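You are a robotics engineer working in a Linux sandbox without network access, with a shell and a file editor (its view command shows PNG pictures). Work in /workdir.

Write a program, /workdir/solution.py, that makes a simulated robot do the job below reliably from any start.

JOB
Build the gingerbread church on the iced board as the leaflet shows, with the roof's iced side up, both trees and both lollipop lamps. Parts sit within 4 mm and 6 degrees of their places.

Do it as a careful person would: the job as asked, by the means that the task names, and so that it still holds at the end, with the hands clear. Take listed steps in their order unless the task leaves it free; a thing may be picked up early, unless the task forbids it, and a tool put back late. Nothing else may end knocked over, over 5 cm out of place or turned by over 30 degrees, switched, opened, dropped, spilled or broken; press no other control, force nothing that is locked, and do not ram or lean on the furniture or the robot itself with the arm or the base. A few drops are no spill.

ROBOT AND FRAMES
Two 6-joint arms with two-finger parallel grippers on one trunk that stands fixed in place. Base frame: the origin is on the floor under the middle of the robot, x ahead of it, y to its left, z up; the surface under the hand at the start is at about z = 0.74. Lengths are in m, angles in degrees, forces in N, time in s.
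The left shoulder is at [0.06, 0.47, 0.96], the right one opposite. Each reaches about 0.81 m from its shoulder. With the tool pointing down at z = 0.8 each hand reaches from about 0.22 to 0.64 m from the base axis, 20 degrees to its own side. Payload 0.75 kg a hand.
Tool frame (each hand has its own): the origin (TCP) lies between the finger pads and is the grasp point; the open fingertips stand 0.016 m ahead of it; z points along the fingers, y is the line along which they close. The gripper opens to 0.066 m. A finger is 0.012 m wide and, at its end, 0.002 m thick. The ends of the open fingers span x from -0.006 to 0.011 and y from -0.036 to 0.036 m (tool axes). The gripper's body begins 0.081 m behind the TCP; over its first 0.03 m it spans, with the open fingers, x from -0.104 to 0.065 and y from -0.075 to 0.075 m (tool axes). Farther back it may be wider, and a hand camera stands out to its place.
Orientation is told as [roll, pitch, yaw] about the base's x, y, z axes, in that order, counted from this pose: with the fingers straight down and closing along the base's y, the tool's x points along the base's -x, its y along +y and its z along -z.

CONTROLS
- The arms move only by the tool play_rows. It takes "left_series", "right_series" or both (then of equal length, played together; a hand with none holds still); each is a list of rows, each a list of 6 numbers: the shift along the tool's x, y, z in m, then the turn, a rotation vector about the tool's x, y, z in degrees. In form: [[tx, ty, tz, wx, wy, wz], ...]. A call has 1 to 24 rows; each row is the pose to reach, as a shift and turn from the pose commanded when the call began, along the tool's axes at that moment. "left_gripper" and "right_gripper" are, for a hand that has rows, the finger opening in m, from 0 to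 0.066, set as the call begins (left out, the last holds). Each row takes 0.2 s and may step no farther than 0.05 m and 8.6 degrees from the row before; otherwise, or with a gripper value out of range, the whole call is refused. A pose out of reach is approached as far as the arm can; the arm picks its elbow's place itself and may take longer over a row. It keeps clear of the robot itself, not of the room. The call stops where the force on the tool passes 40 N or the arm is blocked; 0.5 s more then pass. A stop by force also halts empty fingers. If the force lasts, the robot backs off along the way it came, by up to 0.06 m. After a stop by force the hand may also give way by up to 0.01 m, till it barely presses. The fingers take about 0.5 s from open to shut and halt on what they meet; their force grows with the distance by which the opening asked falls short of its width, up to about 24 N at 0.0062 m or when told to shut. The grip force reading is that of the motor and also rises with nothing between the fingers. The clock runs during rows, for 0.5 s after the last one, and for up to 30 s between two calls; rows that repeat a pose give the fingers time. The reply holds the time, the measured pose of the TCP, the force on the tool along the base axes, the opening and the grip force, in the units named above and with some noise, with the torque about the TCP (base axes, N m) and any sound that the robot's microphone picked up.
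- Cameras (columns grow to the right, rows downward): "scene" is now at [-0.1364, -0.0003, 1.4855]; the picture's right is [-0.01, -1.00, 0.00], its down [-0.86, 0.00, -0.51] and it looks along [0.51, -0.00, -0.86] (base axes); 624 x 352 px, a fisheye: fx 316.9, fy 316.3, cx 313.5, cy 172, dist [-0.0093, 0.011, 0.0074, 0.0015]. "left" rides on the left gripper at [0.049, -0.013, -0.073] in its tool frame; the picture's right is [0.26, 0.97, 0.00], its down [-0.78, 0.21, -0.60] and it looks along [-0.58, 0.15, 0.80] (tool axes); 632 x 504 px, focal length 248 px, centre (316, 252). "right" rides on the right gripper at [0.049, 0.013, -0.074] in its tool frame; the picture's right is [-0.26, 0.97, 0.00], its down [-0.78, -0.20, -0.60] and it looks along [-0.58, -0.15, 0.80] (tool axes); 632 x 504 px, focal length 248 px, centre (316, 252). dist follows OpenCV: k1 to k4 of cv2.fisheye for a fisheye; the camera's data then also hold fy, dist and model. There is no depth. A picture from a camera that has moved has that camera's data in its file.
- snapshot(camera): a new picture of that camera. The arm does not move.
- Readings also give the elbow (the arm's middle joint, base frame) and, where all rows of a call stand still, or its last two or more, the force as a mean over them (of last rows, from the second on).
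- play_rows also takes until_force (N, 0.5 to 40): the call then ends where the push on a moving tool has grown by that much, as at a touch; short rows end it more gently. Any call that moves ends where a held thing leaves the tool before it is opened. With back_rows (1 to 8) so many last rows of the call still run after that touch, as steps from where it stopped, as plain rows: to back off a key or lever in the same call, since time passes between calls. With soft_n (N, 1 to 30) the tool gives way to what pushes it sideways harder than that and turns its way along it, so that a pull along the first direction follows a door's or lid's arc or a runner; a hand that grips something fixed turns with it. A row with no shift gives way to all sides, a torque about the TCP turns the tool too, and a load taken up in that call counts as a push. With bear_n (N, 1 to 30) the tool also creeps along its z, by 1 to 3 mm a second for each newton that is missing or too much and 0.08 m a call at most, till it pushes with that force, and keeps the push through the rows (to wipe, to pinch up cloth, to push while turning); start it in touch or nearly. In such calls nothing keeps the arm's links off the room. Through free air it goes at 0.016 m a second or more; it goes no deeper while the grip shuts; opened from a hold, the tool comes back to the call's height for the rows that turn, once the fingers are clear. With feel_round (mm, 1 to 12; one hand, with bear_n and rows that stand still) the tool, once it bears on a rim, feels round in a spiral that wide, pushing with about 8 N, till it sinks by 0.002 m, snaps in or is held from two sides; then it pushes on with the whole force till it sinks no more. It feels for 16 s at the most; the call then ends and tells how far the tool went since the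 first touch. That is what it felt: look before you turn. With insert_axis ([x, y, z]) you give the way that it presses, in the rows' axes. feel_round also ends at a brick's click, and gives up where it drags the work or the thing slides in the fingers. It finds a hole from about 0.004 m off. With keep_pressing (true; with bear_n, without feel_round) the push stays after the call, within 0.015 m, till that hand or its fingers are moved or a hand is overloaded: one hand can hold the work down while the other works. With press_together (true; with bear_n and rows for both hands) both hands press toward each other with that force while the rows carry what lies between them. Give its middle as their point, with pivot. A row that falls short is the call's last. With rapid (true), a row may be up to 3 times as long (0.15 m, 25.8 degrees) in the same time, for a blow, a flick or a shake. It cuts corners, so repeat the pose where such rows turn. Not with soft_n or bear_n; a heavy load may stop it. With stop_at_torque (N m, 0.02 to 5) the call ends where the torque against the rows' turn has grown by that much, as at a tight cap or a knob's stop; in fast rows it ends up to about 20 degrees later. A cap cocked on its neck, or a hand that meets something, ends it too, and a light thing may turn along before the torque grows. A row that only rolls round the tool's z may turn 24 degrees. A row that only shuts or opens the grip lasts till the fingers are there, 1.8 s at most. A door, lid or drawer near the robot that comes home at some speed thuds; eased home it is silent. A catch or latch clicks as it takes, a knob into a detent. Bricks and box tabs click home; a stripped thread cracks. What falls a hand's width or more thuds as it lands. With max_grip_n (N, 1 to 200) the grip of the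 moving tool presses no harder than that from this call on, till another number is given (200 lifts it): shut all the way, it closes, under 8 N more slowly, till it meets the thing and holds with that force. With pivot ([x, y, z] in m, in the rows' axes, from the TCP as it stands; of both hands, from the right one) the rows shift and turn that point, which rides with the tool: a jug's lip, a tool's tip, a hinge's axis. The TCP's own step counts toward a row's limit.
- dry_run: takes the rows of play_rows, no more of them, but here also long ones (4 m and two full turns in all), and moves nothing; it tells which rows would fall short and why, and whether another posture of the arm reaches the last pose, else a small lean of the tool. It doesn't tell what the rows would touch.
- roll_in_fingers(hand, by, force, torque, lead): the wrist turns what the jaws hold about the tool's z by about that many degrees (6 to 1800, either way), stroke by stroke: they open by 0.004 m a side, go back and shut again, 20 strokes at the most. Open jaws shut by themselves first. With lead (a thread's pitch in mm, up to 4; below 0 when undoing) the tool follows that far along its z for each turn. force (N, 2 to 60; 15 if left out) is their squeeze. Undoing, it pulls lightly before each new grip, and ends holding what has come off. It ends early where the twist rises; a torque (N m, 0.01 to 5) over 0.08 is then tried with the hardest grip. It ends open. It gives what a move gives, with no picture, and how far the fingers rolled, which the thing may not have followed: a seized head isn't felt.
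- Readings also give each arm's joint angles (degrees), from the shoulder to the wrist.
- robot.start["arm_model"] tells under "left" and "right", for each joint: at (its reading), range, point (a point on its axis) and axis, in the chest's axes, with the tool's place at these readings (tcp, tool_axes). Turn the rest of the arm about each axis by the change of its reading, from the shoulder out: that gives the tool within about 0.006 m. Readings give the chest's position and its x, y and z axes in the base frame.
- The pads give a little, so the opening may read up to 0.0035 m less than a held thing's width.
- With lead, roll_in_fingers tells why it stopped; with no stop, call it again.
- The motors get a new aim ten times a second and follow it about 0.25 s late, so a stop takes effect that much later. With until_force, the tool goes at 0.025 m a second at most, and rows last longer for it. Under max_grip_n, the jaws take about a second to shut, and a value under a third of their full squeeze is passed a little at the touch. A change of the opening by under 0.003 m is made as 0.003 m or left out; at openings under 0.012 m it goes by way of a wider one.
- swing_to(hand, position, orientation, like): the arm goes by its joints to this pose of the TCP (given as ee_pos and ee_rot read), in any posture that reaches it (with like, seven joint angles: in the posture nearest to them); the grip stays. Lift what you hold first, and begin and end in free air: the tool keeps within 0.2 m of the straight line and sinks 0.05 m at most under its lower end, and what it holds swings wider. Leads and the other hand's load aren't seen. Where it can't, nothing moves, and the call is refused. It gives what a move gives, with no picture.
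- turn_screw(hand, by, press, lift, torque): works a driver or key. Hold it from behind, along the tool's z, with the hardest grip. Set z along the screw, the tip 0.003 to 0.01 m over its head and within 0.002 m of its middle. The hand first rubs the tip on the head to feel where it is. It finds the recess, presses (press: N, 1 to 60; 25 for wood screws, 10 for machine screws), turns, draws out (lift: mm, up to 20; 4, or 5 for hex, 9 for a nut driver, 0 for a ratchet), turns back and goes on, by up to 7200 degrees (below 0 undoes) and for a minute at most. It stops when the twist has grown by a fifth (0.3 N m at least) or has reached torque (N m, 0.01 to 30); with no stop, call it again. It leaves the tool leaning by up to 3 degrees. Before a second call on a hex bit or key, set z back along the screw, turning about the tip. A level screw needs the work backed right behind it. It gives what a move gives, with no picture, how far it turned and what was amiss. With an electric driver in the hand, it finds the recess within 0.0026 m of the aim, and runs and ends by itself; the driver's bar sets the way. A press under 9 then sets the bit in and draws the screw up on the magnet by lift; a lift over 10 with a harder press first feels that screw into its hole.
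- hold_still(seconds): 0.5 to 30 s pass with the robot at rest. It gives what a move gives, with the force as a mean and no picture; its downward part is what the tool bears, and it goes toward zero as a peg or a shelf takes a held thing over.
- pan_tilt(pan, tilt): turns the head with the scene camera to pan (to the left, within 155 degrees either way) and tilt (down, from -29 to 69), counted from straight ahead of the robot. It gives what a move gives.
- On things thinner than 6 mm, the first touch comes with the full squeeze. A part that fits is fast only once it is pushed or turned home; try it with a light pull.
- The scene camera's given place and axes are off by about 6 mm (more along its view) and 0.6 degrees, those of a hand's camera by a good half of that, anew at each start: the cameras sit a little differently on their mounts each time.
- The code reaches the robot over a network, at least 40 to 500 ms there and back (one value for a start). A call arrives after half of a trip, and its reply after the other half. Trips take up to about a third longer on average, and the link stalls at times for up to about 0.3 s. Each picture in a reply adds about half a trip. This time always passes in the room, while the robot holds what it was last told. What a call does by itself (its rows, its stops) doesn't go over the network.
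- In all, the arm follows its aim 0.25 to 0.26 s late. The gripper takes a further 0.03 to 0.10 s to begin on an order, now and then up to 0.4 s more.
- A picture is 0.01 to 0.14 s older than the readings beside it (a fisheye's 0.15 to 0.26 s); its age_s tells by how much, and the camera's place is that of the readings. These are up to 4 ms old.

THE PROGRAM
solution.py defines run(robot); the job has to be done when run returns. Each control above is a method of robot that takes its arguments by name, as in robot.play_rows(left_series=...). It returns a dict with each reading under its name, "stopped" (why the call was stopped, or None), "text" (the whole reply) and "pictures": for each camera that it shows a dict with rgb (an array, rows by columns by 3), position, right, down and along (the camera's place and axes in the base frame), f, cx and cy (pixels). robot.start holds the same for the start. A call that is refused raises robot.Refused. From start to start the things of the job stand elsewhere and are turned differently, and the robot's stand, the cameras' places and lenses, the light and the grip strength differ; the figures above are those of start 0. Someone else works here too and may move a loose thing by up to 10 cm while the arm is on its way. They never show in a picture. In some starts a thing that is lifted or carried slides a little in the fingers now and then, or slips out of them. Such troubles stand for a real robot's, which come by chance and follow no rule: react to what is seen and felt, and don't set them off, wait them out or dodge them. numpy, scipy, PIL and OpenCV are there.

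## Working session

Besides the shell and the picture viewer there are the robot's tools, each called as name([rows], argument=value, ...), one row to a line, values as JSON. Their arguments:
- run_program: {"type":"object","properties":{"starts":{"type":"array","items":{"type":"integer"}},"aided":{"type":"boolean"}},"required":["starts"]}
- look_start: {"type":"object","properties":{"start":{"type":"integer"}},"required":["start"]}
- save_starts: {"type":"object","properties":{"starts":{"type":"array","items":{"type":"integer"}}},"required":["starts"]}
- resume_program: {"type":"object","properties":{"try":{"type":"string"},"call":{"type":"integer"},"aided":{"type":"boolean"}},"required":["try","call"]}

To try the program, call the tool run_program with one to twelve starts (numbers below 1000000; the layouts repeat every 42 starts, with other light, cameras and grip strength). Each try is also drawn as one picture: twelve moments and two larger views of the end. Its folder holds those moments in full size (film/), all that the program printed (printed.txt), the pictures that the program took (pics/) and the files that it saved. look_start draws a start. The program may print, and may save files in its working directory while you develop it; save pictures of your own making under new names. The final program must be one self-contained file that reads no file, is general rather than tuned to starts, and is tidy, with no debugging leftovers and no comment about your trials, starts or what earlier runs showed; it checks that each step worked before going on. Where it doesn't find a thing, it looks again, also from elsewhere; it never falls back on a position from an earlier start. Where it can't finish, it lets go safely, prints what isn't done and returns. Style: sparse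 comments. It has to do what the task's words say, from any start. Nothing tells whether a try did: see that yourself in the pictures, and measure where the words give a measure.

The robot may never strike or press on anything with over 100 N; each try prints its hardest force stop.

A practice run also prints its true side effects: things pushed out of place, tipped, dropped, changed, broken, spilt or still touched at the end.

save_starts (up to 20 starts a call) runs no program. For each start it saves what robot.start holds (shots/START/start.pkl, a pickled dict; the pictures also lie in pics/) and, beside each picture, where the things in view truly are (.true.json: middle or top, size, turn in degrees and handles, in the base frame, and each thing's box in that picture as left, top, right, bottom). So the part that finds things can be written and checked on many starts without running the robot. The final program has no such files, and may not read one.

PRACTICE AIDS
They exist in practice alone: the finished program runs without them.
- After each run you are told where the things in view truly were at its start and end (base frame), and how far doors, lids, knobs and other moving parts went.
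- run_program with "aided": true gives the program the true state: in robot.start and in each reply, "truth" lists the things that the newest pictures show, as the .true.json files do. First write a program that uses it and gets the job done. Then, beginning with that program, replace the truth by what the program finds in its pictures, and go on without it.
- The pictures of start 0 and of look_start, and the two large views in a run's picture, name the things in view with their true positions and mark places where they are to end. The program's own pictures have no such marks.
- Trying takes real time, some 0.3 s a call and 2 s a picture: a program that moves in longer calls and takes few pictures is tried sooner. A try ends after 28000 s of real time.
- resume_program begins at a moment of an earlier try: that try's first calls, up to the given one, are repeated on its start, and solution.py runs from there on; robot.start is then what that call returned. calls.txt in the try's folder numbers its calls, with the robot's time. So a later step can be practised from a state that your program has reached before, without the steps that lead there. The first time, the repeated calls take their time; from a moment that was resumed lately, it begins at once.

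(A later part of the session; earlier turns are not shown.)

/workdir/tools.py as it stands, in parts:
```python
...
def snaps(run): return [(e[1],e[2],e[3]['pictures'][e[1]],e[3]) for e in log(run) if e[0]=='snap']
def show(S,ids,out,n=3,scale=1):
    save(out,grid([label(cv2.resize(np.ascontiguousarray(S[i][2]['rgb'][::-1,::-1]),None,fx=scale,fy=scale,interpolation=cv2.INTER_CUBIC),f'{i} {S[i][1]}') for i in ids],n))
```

```bash
cd /workdir; ls; cat explore_lib.py; cat tools.py
```

```text
errfit.py
exp.py
explore_lib.py
pics
rect.py
runs
sfm.py
shots
solution.py
start0
tmp
tools.py
import numpy as np, cv2, pickle, time
from scipy.spatial.transform import Rotation as Rot
D=np.pi/180
R0=np.diag([-1.,1,-1])
def Rx(a): c,s=np.cos(a),np.sin(a); return np.array([[1,0,0],[0,c,-s],[0,s,c]])
def Ry(a): c,s=np.cos(a),np.sin(a); return np.array([[c,0,s],[0,1,0],[-s,0,c]])
def Rz(a): c,s=np.cos(a),np.sin(a); return np.array([[c,-s,0],[s,c,0],[0,0,1]])
def rpy(r,p,y): return Rz(y*D)@Ry(p*D)@Rx(r*D)@R0
def to_rpy(R): return Rot.from_matrix(R@R0).as_euler('xyz',degrees=True)
SH={'left':np.array([0.06,0.47,0.96]),'right':np.array([0.06,-0.47,0.96])}
SG={'left':np.array([-1,1,1,-1,1,-1]),'right':np.ones(6)}
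LO=np.array([-175,-104,16,-175,-105,-175])*D;HI=np.array([175,70,178,175,126,175])*D
def fk(side,q):
    A=Rz(q[0]);B=A@Ry(q[1]+q[2]);R=B@Rz(q[3])@Ry(q[4])@Rz(q[5])
    return SH[side]+A@Ry(q[1])@[0.05955,0,0.3]+B[:,2]*0.3+R[:,2]*0.1997,R
def ik(side,p,R,flip=False):
    w=p-R[:,2]*0.1997-SH[side];az=np.arctan2(w[1],w[0]);r=np.hypot(w[0],w[1]);d=np.linalg.norm(w);a=np.hypot(.05955,.3);o=np.arctan2(.05955,.3)
    c=(d*d-a*a-.09)/(2*a*.3)
    if abs(c)>1: return None
    e=np.arccos(c);q2=np.arctan2(r,w[2])-np.arctan2(.3*np.sin(e),a+.3*c)-o;q4=e+o
    M=(Rz(az)@Ry(q2+q4)).T@R;s=-1 if flip else 1
    q=np.array([az,q2,q4,np.arctan2(s*M[1,2],s*M[0,2]),s*np.arccos(np.clip(M[2,2],-1,1)),np.arctan2(s*M[2,1],-s*M[2,0])])
    return q if (q>LO).all() and (q<HI).all() else None
LOG=[]
class Arm:
    def __init__(s,robot,side):
        s.robot=robot;s.side=side
        s.last=robot.start
        s.p,s.R=s.meas()
    def meas(s):
        return np.array(s.last[s.side+'_ee_pos']),rpy(*s.last[s.side+'_ee_rot'])
    def play(s,poses,grip=None,**kw):
        for k in range(0,len(poses),24):
            ch=poses[k:k+24]
            rows=[list(map(float,np.r_[s.R.T@(p-s.p),Rot.from_matrix(s.R.T@R).as_rotvec(degrees=True)])) for p,R in ch]
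            a={s.side+'_series':rows}
            if grip is not None: a[s.side+'_gripper']=grip
            s.last=s.robot.play_rows(**a,**kw)
            s.p,s.R=ch[-1]
            LOG.append(('move',s.side,ch,{k:v for k,v in s.last.items() if k!='pictures'}))
            if s.last['stopped'] or 'out of reach' in s.last['text']:
                print('STOP',s.last['stopped'],[l for l in s.last['text'].split('\n') if 'reach' in l]);s.p,s.R=s.meas();break
        return s.last
    def move(s,p,R=None,step=0.04,ang=8,hold=0,**kw):
        p=np.array(p,float);R=s.R if R is None else R
        d=p-s.p; w=Rot.from_matrix(s.R.T@R).as_rotvec()
        n=max(1,int(np.ceil(max(np.linalg.norm(d)/step,np.linalg.norm(w)/D/ang))))
        return s.play([(s.p+d*min(1,i/n),s.R@Rot.from_rotvec(w*min(1,i/n)).as_matrix()) for i in range(1,n+1+hold)],**kw)
    def jmove(s,p,R,hold=1,**kw):
        q1=ik(s.side,np.array(p,float),R);q0=ik(s.side,s.p,s.R)
        if q1 is None: print('unreachable',p,to_rpy(R));return None
        n=1
        while True:
            P=[fk(s.side,q0+(q1-q0)*i/n) for i in range(n+1)]
            if all(np.linalg.norm(a[0]-b[0])<0.045 and Rot.from_matrix(a[1].T@b[1]).magnitude()<8.2*D for a,b in zip(P,P[1:])): break
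            n+=1
        return s.play(P[1:]+P[-1:]*hold,**kw)
    def snap(s,tag=''):
        r=s.robot.snapshot(camera=s.side)
        LOG.append(('snap',s.side,tag,r));return r
def dump(): pickle.dump(LOG,open('log.pkl','wb'))
def view(side,T,az,el,dist,beta=14):
    """camera at dist from T, looking along azimuth az, el below the horizon"""
    R=rpy(0,-(90-el-beta),az);v=Rz(az*D)@[np.cos(el*D),0,-np.sin(el*D)]
    return np.array(T)-v*dist-R@[0.049,-0.0125 if side=='left' else 0.0125,-0.074],R
def goto(A,p,R,zs=0.97):
    if ik(A.side,p,R) is None: print('unreachable',p.round(3),to_rpy(R).round());return False
    up=lambda p,R:next(np.r_[p[:2],z] for z in np.linspace(max(zs,p[2]),p[2],8) if ik(A.side,np.r_[p[:2],z],R) is not None)
    if A.p[2]<zs: A.move(up(A.p,A.R))
    A.jmove(up(p,R),R,hold=0);A.move(p,hold=3);return True
import json,pickle,numpy as np,cv2
def truth(s):
    th={}
    for c in ['scene','left','right']:
        for t in json.load(open(f'shots/{s}/pics/000_{c}.true.json'))['things']:
            th[(t['name'],tuple(t['centre']))]=t
    return [th[k] for k in sorted(th)]
def start(s): return pickle.load(open(f'shots/{s}/start.pkl','rb'))
def save(name,rgb): cv2.imwrite(name,np.ascontiguousarray(rgb[...,::-1]))
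def grid(ims,n):
    h=max(i.shape[0] for i in ims);w=max(i.shape[1] for i in ims)
    rows=(len(ims)+n-1)//n
    o=np.zeros((rows*h,n*w,3),np.uint8)
    for k,i in enumerate(ims):
        o[k//n*h:k//n*h+i.shape[0],k%n*w:k%n*w+i.shape[1]]=i
    return o
def label(im,t):
    im=np.ascontiguousarray(im).copy();cv2.putText(im,str(t),(5,20),0,0.6,(0,0,0),3);cv2.putText(im,str(t),(5,20),0,0.6,(255,255,0),1);return im
def load(f): return cv2.imread(f)[...,::-1]
def sheet(files,out,n=3,rot=True,scale=1):
    ims=[]
    for f in files:
        im=load(f)
        if rot and 'scene' not in f: im=im[::-1,::-1]
        if scale!=1: im=cv2.resize(np.ascontiguousarray(im),None,fx=scale,fy=scale,interpolation=cv2.INTER_CUBIC)
        ims.append(label(im,f.split('/')[-1]))
    save(out,grid(ims,n))
def log(run): return pickle.load(open(f'runs/{run}/log.pkl','rb'))
def snaps(run): return [(e[1],e[2],e[3]['pictures'][e[1]],e[3]) for e in log(run) if e[0]=='snap']
def show(S,ids,out,n=3,scale=1):
    save(out,grid([label(cv2.resize(np.ascontiguousarray(S[i][2]['rgb'][::-1,::-1]),None,fx=scale,fy=scale,interpolation=cv2.INTER_CUBIC),f'{i} {S[i][1]}') for i in ids],n))
```

View /workdir/start0/pics/000_scene.png

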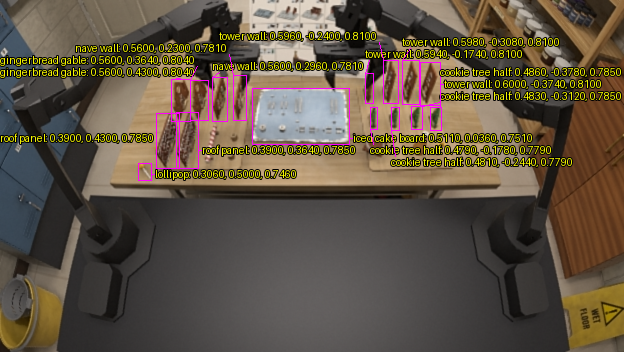

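```bash
cd /workdir; ls runs/005_start40/pics | head -40; cat sfm.py; cat exp.py; python3 -c "
from tools import *
S=snaps('006_start35')
show(S,range(0,6),'tmp/a.png')
show(S,range(6,12),'tmp/b.png')
"
```

```text
000_left.json
000_left.png
000_right.json
000_right.png
000_scene.json
000_scene.png
003_left.json
003_left.png
006_left.json
006_left.png
008_left.json
008_left.png
010_left.json
010_left.png
013_left.json
013_left.png
015_left.json
015_left.png
017_left.json
017_left.png
021_left.json
021_left.png
023_left.json
023_left.png
025_left.json
025_left.png
028_left.json
028_left.png
030_left.json
030_left.png
032_left.json
032_left.png
035_left.json
035_left.png
038_right.json
038_right.png
041_right.json
041_right.png
043_right.json
043_right.png
from tools import *
from scipy.spatial.transform import Rotation as Rot
from scipy.optimize import least_squares
import scipy.sparse as sp, sys
import scipy.sparse.linalg as spl
def pose(p):
    R=np.array([p['right'],p['down'],p['along']]).T;u,_,v=np.linalg.svd(R);return u@v,np.array(p['position'])
def sfm(P,sides):
    sift=cv2.SIFT_create(3000,contrastThreshold=0.015);F=[]
    for p in P:
        g=cv2.cvtColor(p['rgb'],cv2.COLOR_RGB2GRAY);dark=cv2.morphologyEx((p['rgb'].max(2)<55).astype(np.uint8),cv2.MORPH_OPEN,np.ones((9,9)))
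        k,d=sift.detectAndCompute(cv2.resize(g,None,fx=2,fy=2,interpolation=cv2.INTER_CUBIC),cv2.resize(1-cv2.dilate(dark,np.ones((11,11))),None,fx=2,fy=2,interpolation=0))
        xy=(np.array([a.pt for a in k])-0.25+0.5)/2-0.5;d=np.sqrt(d/d.sum(1,keepdims=True));F.append(((xy-[p['cx']-.5,p['cy']-.5])/p['f'],d.astype('f')))
    T=[pose(p) for p in P];n=len(P)
    def match(T,tol,ratio):
        M=[]
        for i in range(n):
            for j in range(i):
                if T[i][0][:,2]@T[j][0][:,2]<0.1: continue
                S=F[i][1]@F[j][1].T
                a=np.c_[F[i][0],np.ones(len(S))]@T[i][0].T;b=np.c_[F[j][0],np.ones(S.shape[1])]@T[j][0].T
                a/=np.linalg.norm(a,axis=1)[:,None];b/=np.linalg.norm(b,axis=1)[:,None];t=T[j][1]-T[i][1]
                k=S.argmax(1);s1=S[np.arange(len(S)),k];mut=S.max(0)[k]==s1;S[np.arange(len(S)),k]=0;s2=S.max(1)
                ok=mut&(np.sqrt(2-2*s1.clip(max=1))<ratio*np.sqrt(2-2*s2));ii=np.nonzero(ok)[0];k=k[ii]
                nn=np.cross(a[ii],t);nn/=np.linalg.norm(nn,axis=1)[:,None];g=np.abs((nn*b[k]).sum(1))<tol;ii=ii[g];k=k[g]
                if len(ii)<12: continue
                if tol>0.02:
                    E,m=cv2.findEssentialMat(F[i][0][ii],F[j][0][k],np.eye(3),cv2.RANSAC,0.999,1/248)
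                    if m is None or m.sum()<12: continue
                    ii=ii[m.ravel()>0];k=k[m.ravel()>0]
                M+=[((i,x),(j,y)) for x,y in zip(ii,k)]
        par={}
        def find(x):
            while par.setdefault(x,x)!=x: x=par[x]
            return x
        for a,b in M: par[find(a)]=find(b)
        G={}
        for x in list(par): G.setdefault(find(x),[]).append(x)
        return [g for g in G.values() if len(set(c for c,_ in g))==len(g)]
    T0=T
    for tol,ratio in ((0.12,0.75),(0.006,0.85)):
        G=match(T,tol,ratio);print('tracks',len(G),flush=True);X=[];ci=[];pi=[];uv=[]
        for g in G:
            A=np.zeros((3,3));b=np.zeros(3)
            for c,k in g:
                d=T[c][0]@np.r_[F[c][0][k],1];d/=np.linalg.norm(d);Q=np.eye(3)-np.outer(d,d);A+=Q;b+=Q@T[c][1]
            x=np.linalg.solve(A+1e-9*np.eye(3),b)
            if min((x-T[c][1])@T[c][0][:,2] for c,k in g)<0.04 or np.linalg.eigvalsh(A)[0]<1e-4: continue
            for c,k in g: ci.append(c);pi.append(len(X));uv.append(F[c][0][k])
            X.append(x)
        X=np.array(X);ci=np.array(ci);pi=np.array(pi);uv=np.array(uv);R=np.array([t[0] for t in T]);C=np.array([t[1] for t in T])
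        for it in range(40):
            d=X[pi]-C[ci];y=np.einsum('nji,nj->ni',R[ci],d);z=np.maximum(y[:,2],0.02);r=(y[:,:2]/z[:,None]-uv)*248.3;e=np.linalg.norm(r,axis=1)
            sc=max(0.5,(20 if tol>0.02 else 2)*0.8**it);w=1/np.sqrt(1+(e/sc)**2)*(y[:,2]>0.02)
            Jp=np.zeros((len(y),2,3));Jp[:,0,0]=Jp[:,1,1]=1/z;Jp[:,:,2]=-y[:,:2]/z[:,None]**2;JX=np.einsum('nij,nkj->nik',Jp,R[ci])*248.3*w[:,None,None]
            Jw=np.cross(JX,d[:,None,:]);J=np.concatenate([Jw,-JX,JX],2)
            cols=np.concatenate([ci[:,None]*6+np.arange(6),n*6+pi[:,None]*3+np.arange(3)],1)
            J=sp.csr_matrix((J.ravel(),(np.repeat(np.arange(2*len(y)),9),np.repeat(cols,2,0).ravel())),shape=(2*len(y),n*6+3*len(X)))
            pw=np.r_[np.tile([1/0.05]*3+[1/0.005]*3,n)*0.5,np.zeros(3*len(X))]**2
            pr=np.r_[np.concatenate([np.r_[Rot.from_matrix(R[c]@T0[c][0].T).as_rotvec(),C[c]-T0[c][1]] for c in range(n)]),np.zeros(3*len(X))]
            H=(J.T@J+sp.diags(pw));H=H+sp.diags(H.diagonal()*1e-5+1e-1)
            g=J.T@(r*w[:,None]).ravel()+pw*pr;H=H.tocsr();m=n*6;Hpp=H[m:,m:].tobsr((3,3));Hi=sp.bsr_matrix((np.linalg.inv(Hpp.data),Hpp.indices,Hpp.indptr),shape=Hpp.shape).tocsr()
            W=H[:m,m:];WH=W@Hi;dc=-np.linalg.solve((H[:m,:m]-WH@W.T).toarray(),g[:m]-WH@g[m:]);dx=np.r_[dc,-Hi@(g[m:]+W.T@dc)]
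            R=Rot.from_rotvec(dx[:n*6].reshape(n,6)[:,:3]).as_matrix()@R;C=C+dx[:n*6].reshape(n,6)[:,3:];X=X+dx[n*6:].reshape(-1,3)
        T=list(zip(R,C));print(len(X),len(e),np.median(e),[int(((ci==c)&(e<1)).sum()) for c in range(n)])
    good=np.bincount(pi,e>1,len(X))==0
    return T,X[good]
if __name__=='__main__':
    S=snaps(sys.argv[1])[:int(sys.argv[2])];T,X=sfm([s[2] for s in S],None);pickle.dump((T,X),open('tmp/sfm_%s.pkl'%sys.argv[1],'wb'))
    for i,(s,t) in enumerate(zip(S,T)):
        R,C=pose(s[2]);print(i,s[0],((t[1]-C)*1000).round(1),Rot.from_matrix(t[0]@R.T).as_rotvec(degrees=True).round(2))
def run(robot):
    L=Arm(robot,'left');out=[]
    L.jmove([0.42,0.2,0.95],rpy(0,-15,-20),hold=1)
    L.p=np.array([0.42,0.2,0.92]);L.R=rpy(0,-15,-20)
    r=robot.swing_to(hand='left',position=[0.42,0.2,0.92],orientation=[0,-15,-20])
    p0,R=L.p.copy(),L.R.copy()
    def rec(tag,r):
        out.append((tag,r['clock'],L.p.copy(),L.R.copy(),r))
    for i in range(12): rec('tiny',L.play([(p0+[0.0003*(i%2),0,0],R)]))
    for i in range(8): rec('zero',L.play([(L.p,R)]))
    for i in range(5):
        for d in ([.015,0,0],[.015,.015,.015],[0,0,0]): rec('loop',L.move(p0+d,step=0.005,hold=1))
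    for i in range(20): rec('z',L.play([(L.p-[0,0,0.001],R)]))
    for i in range(4):
        L.move(p0);rec('zlong',L.move(p0-[0,0,0.02],step=0.001))
    pickle.dump(out,open('out.pkl','wb'))
```

View /workdir/tmp/a.png

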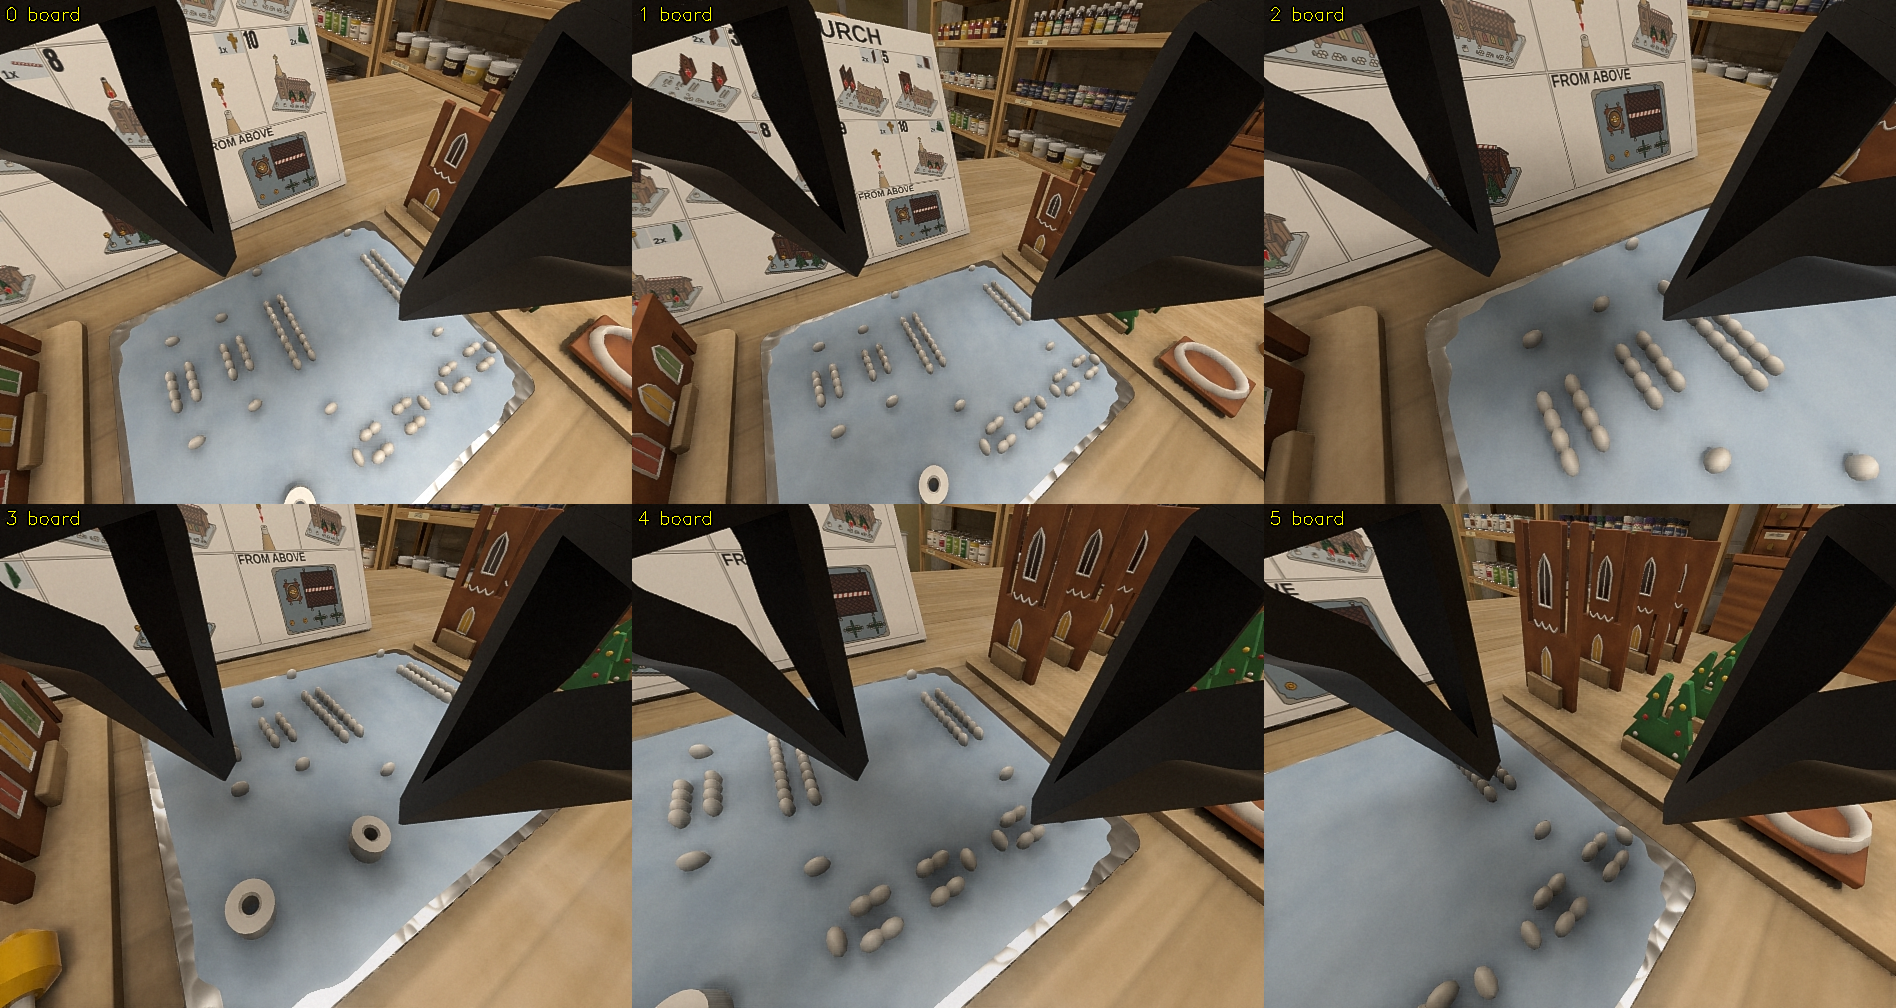

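View /workdir/tmp/b.png

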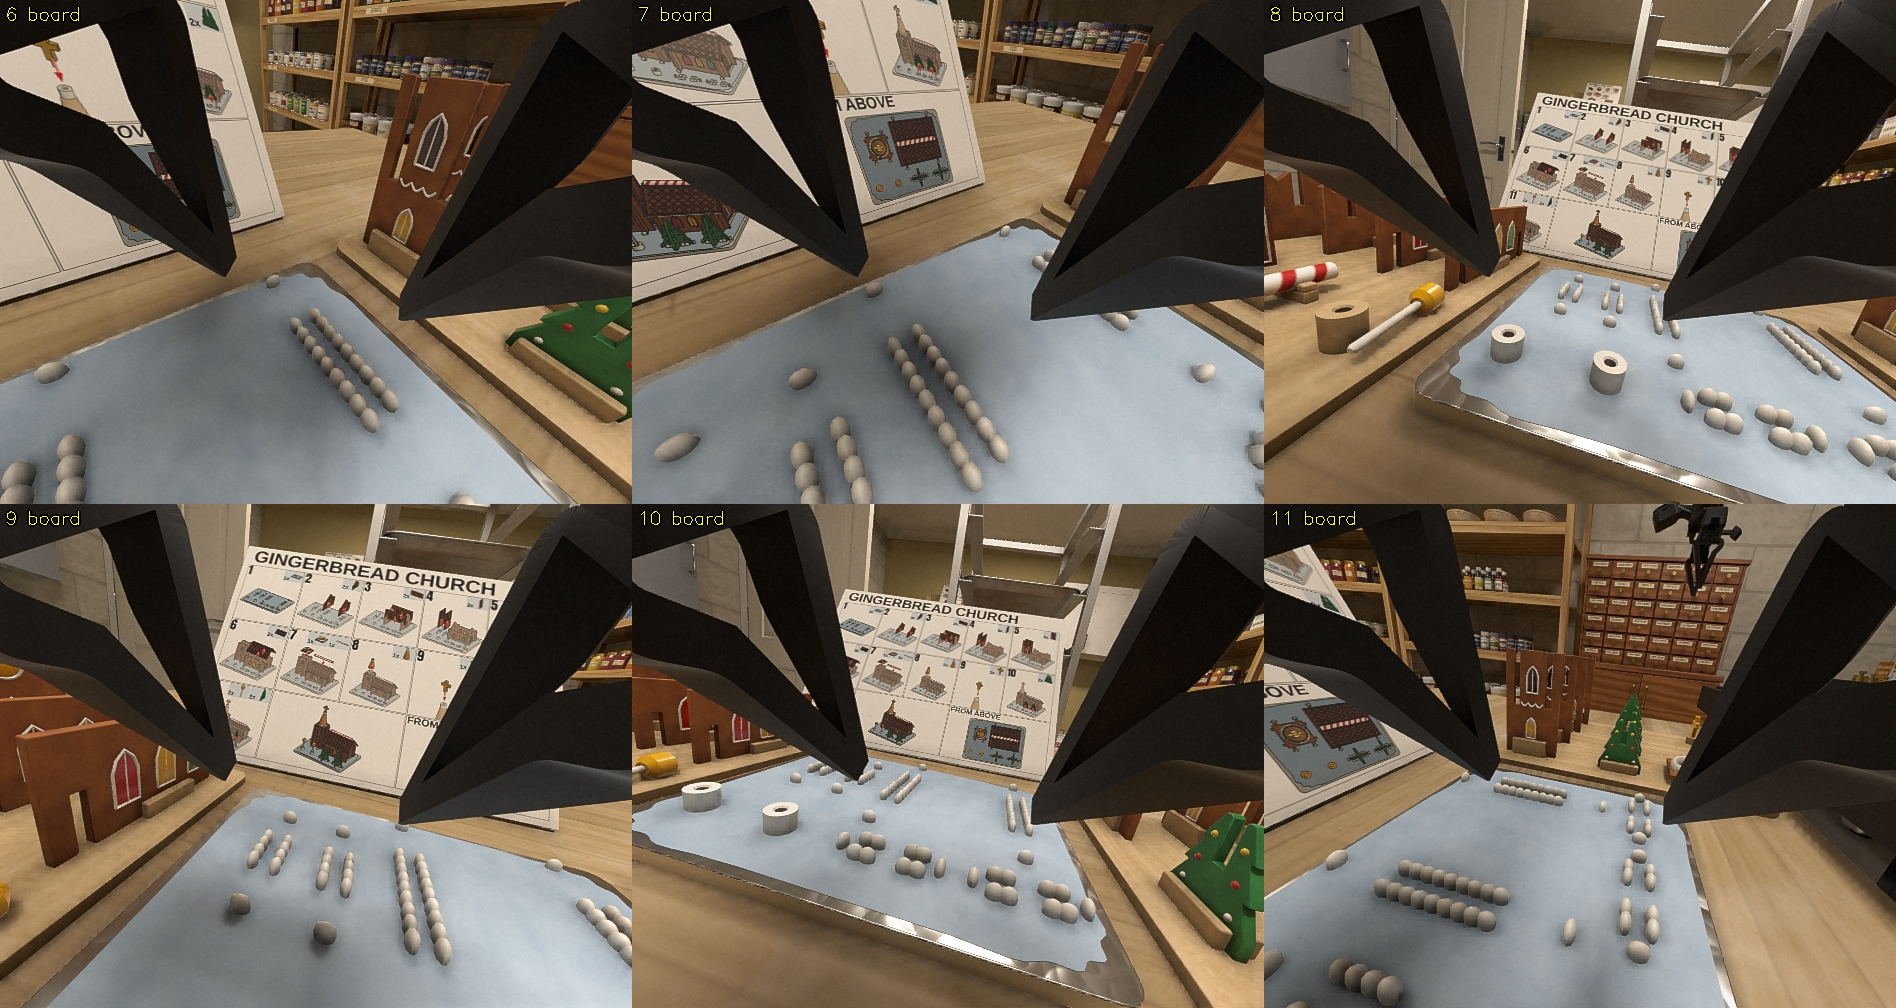

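```bash
cd /workdir; python3 -c "
from tools import *
S=snaps('006_start35')
show(S,range(12,21),'tmp/a.png')
show(S,range(21,30),'tmp/b.png')
show(S,range(30,45),'tmp/c.png',n=4,scale=0.8)
"
```

```text
(no output)
```

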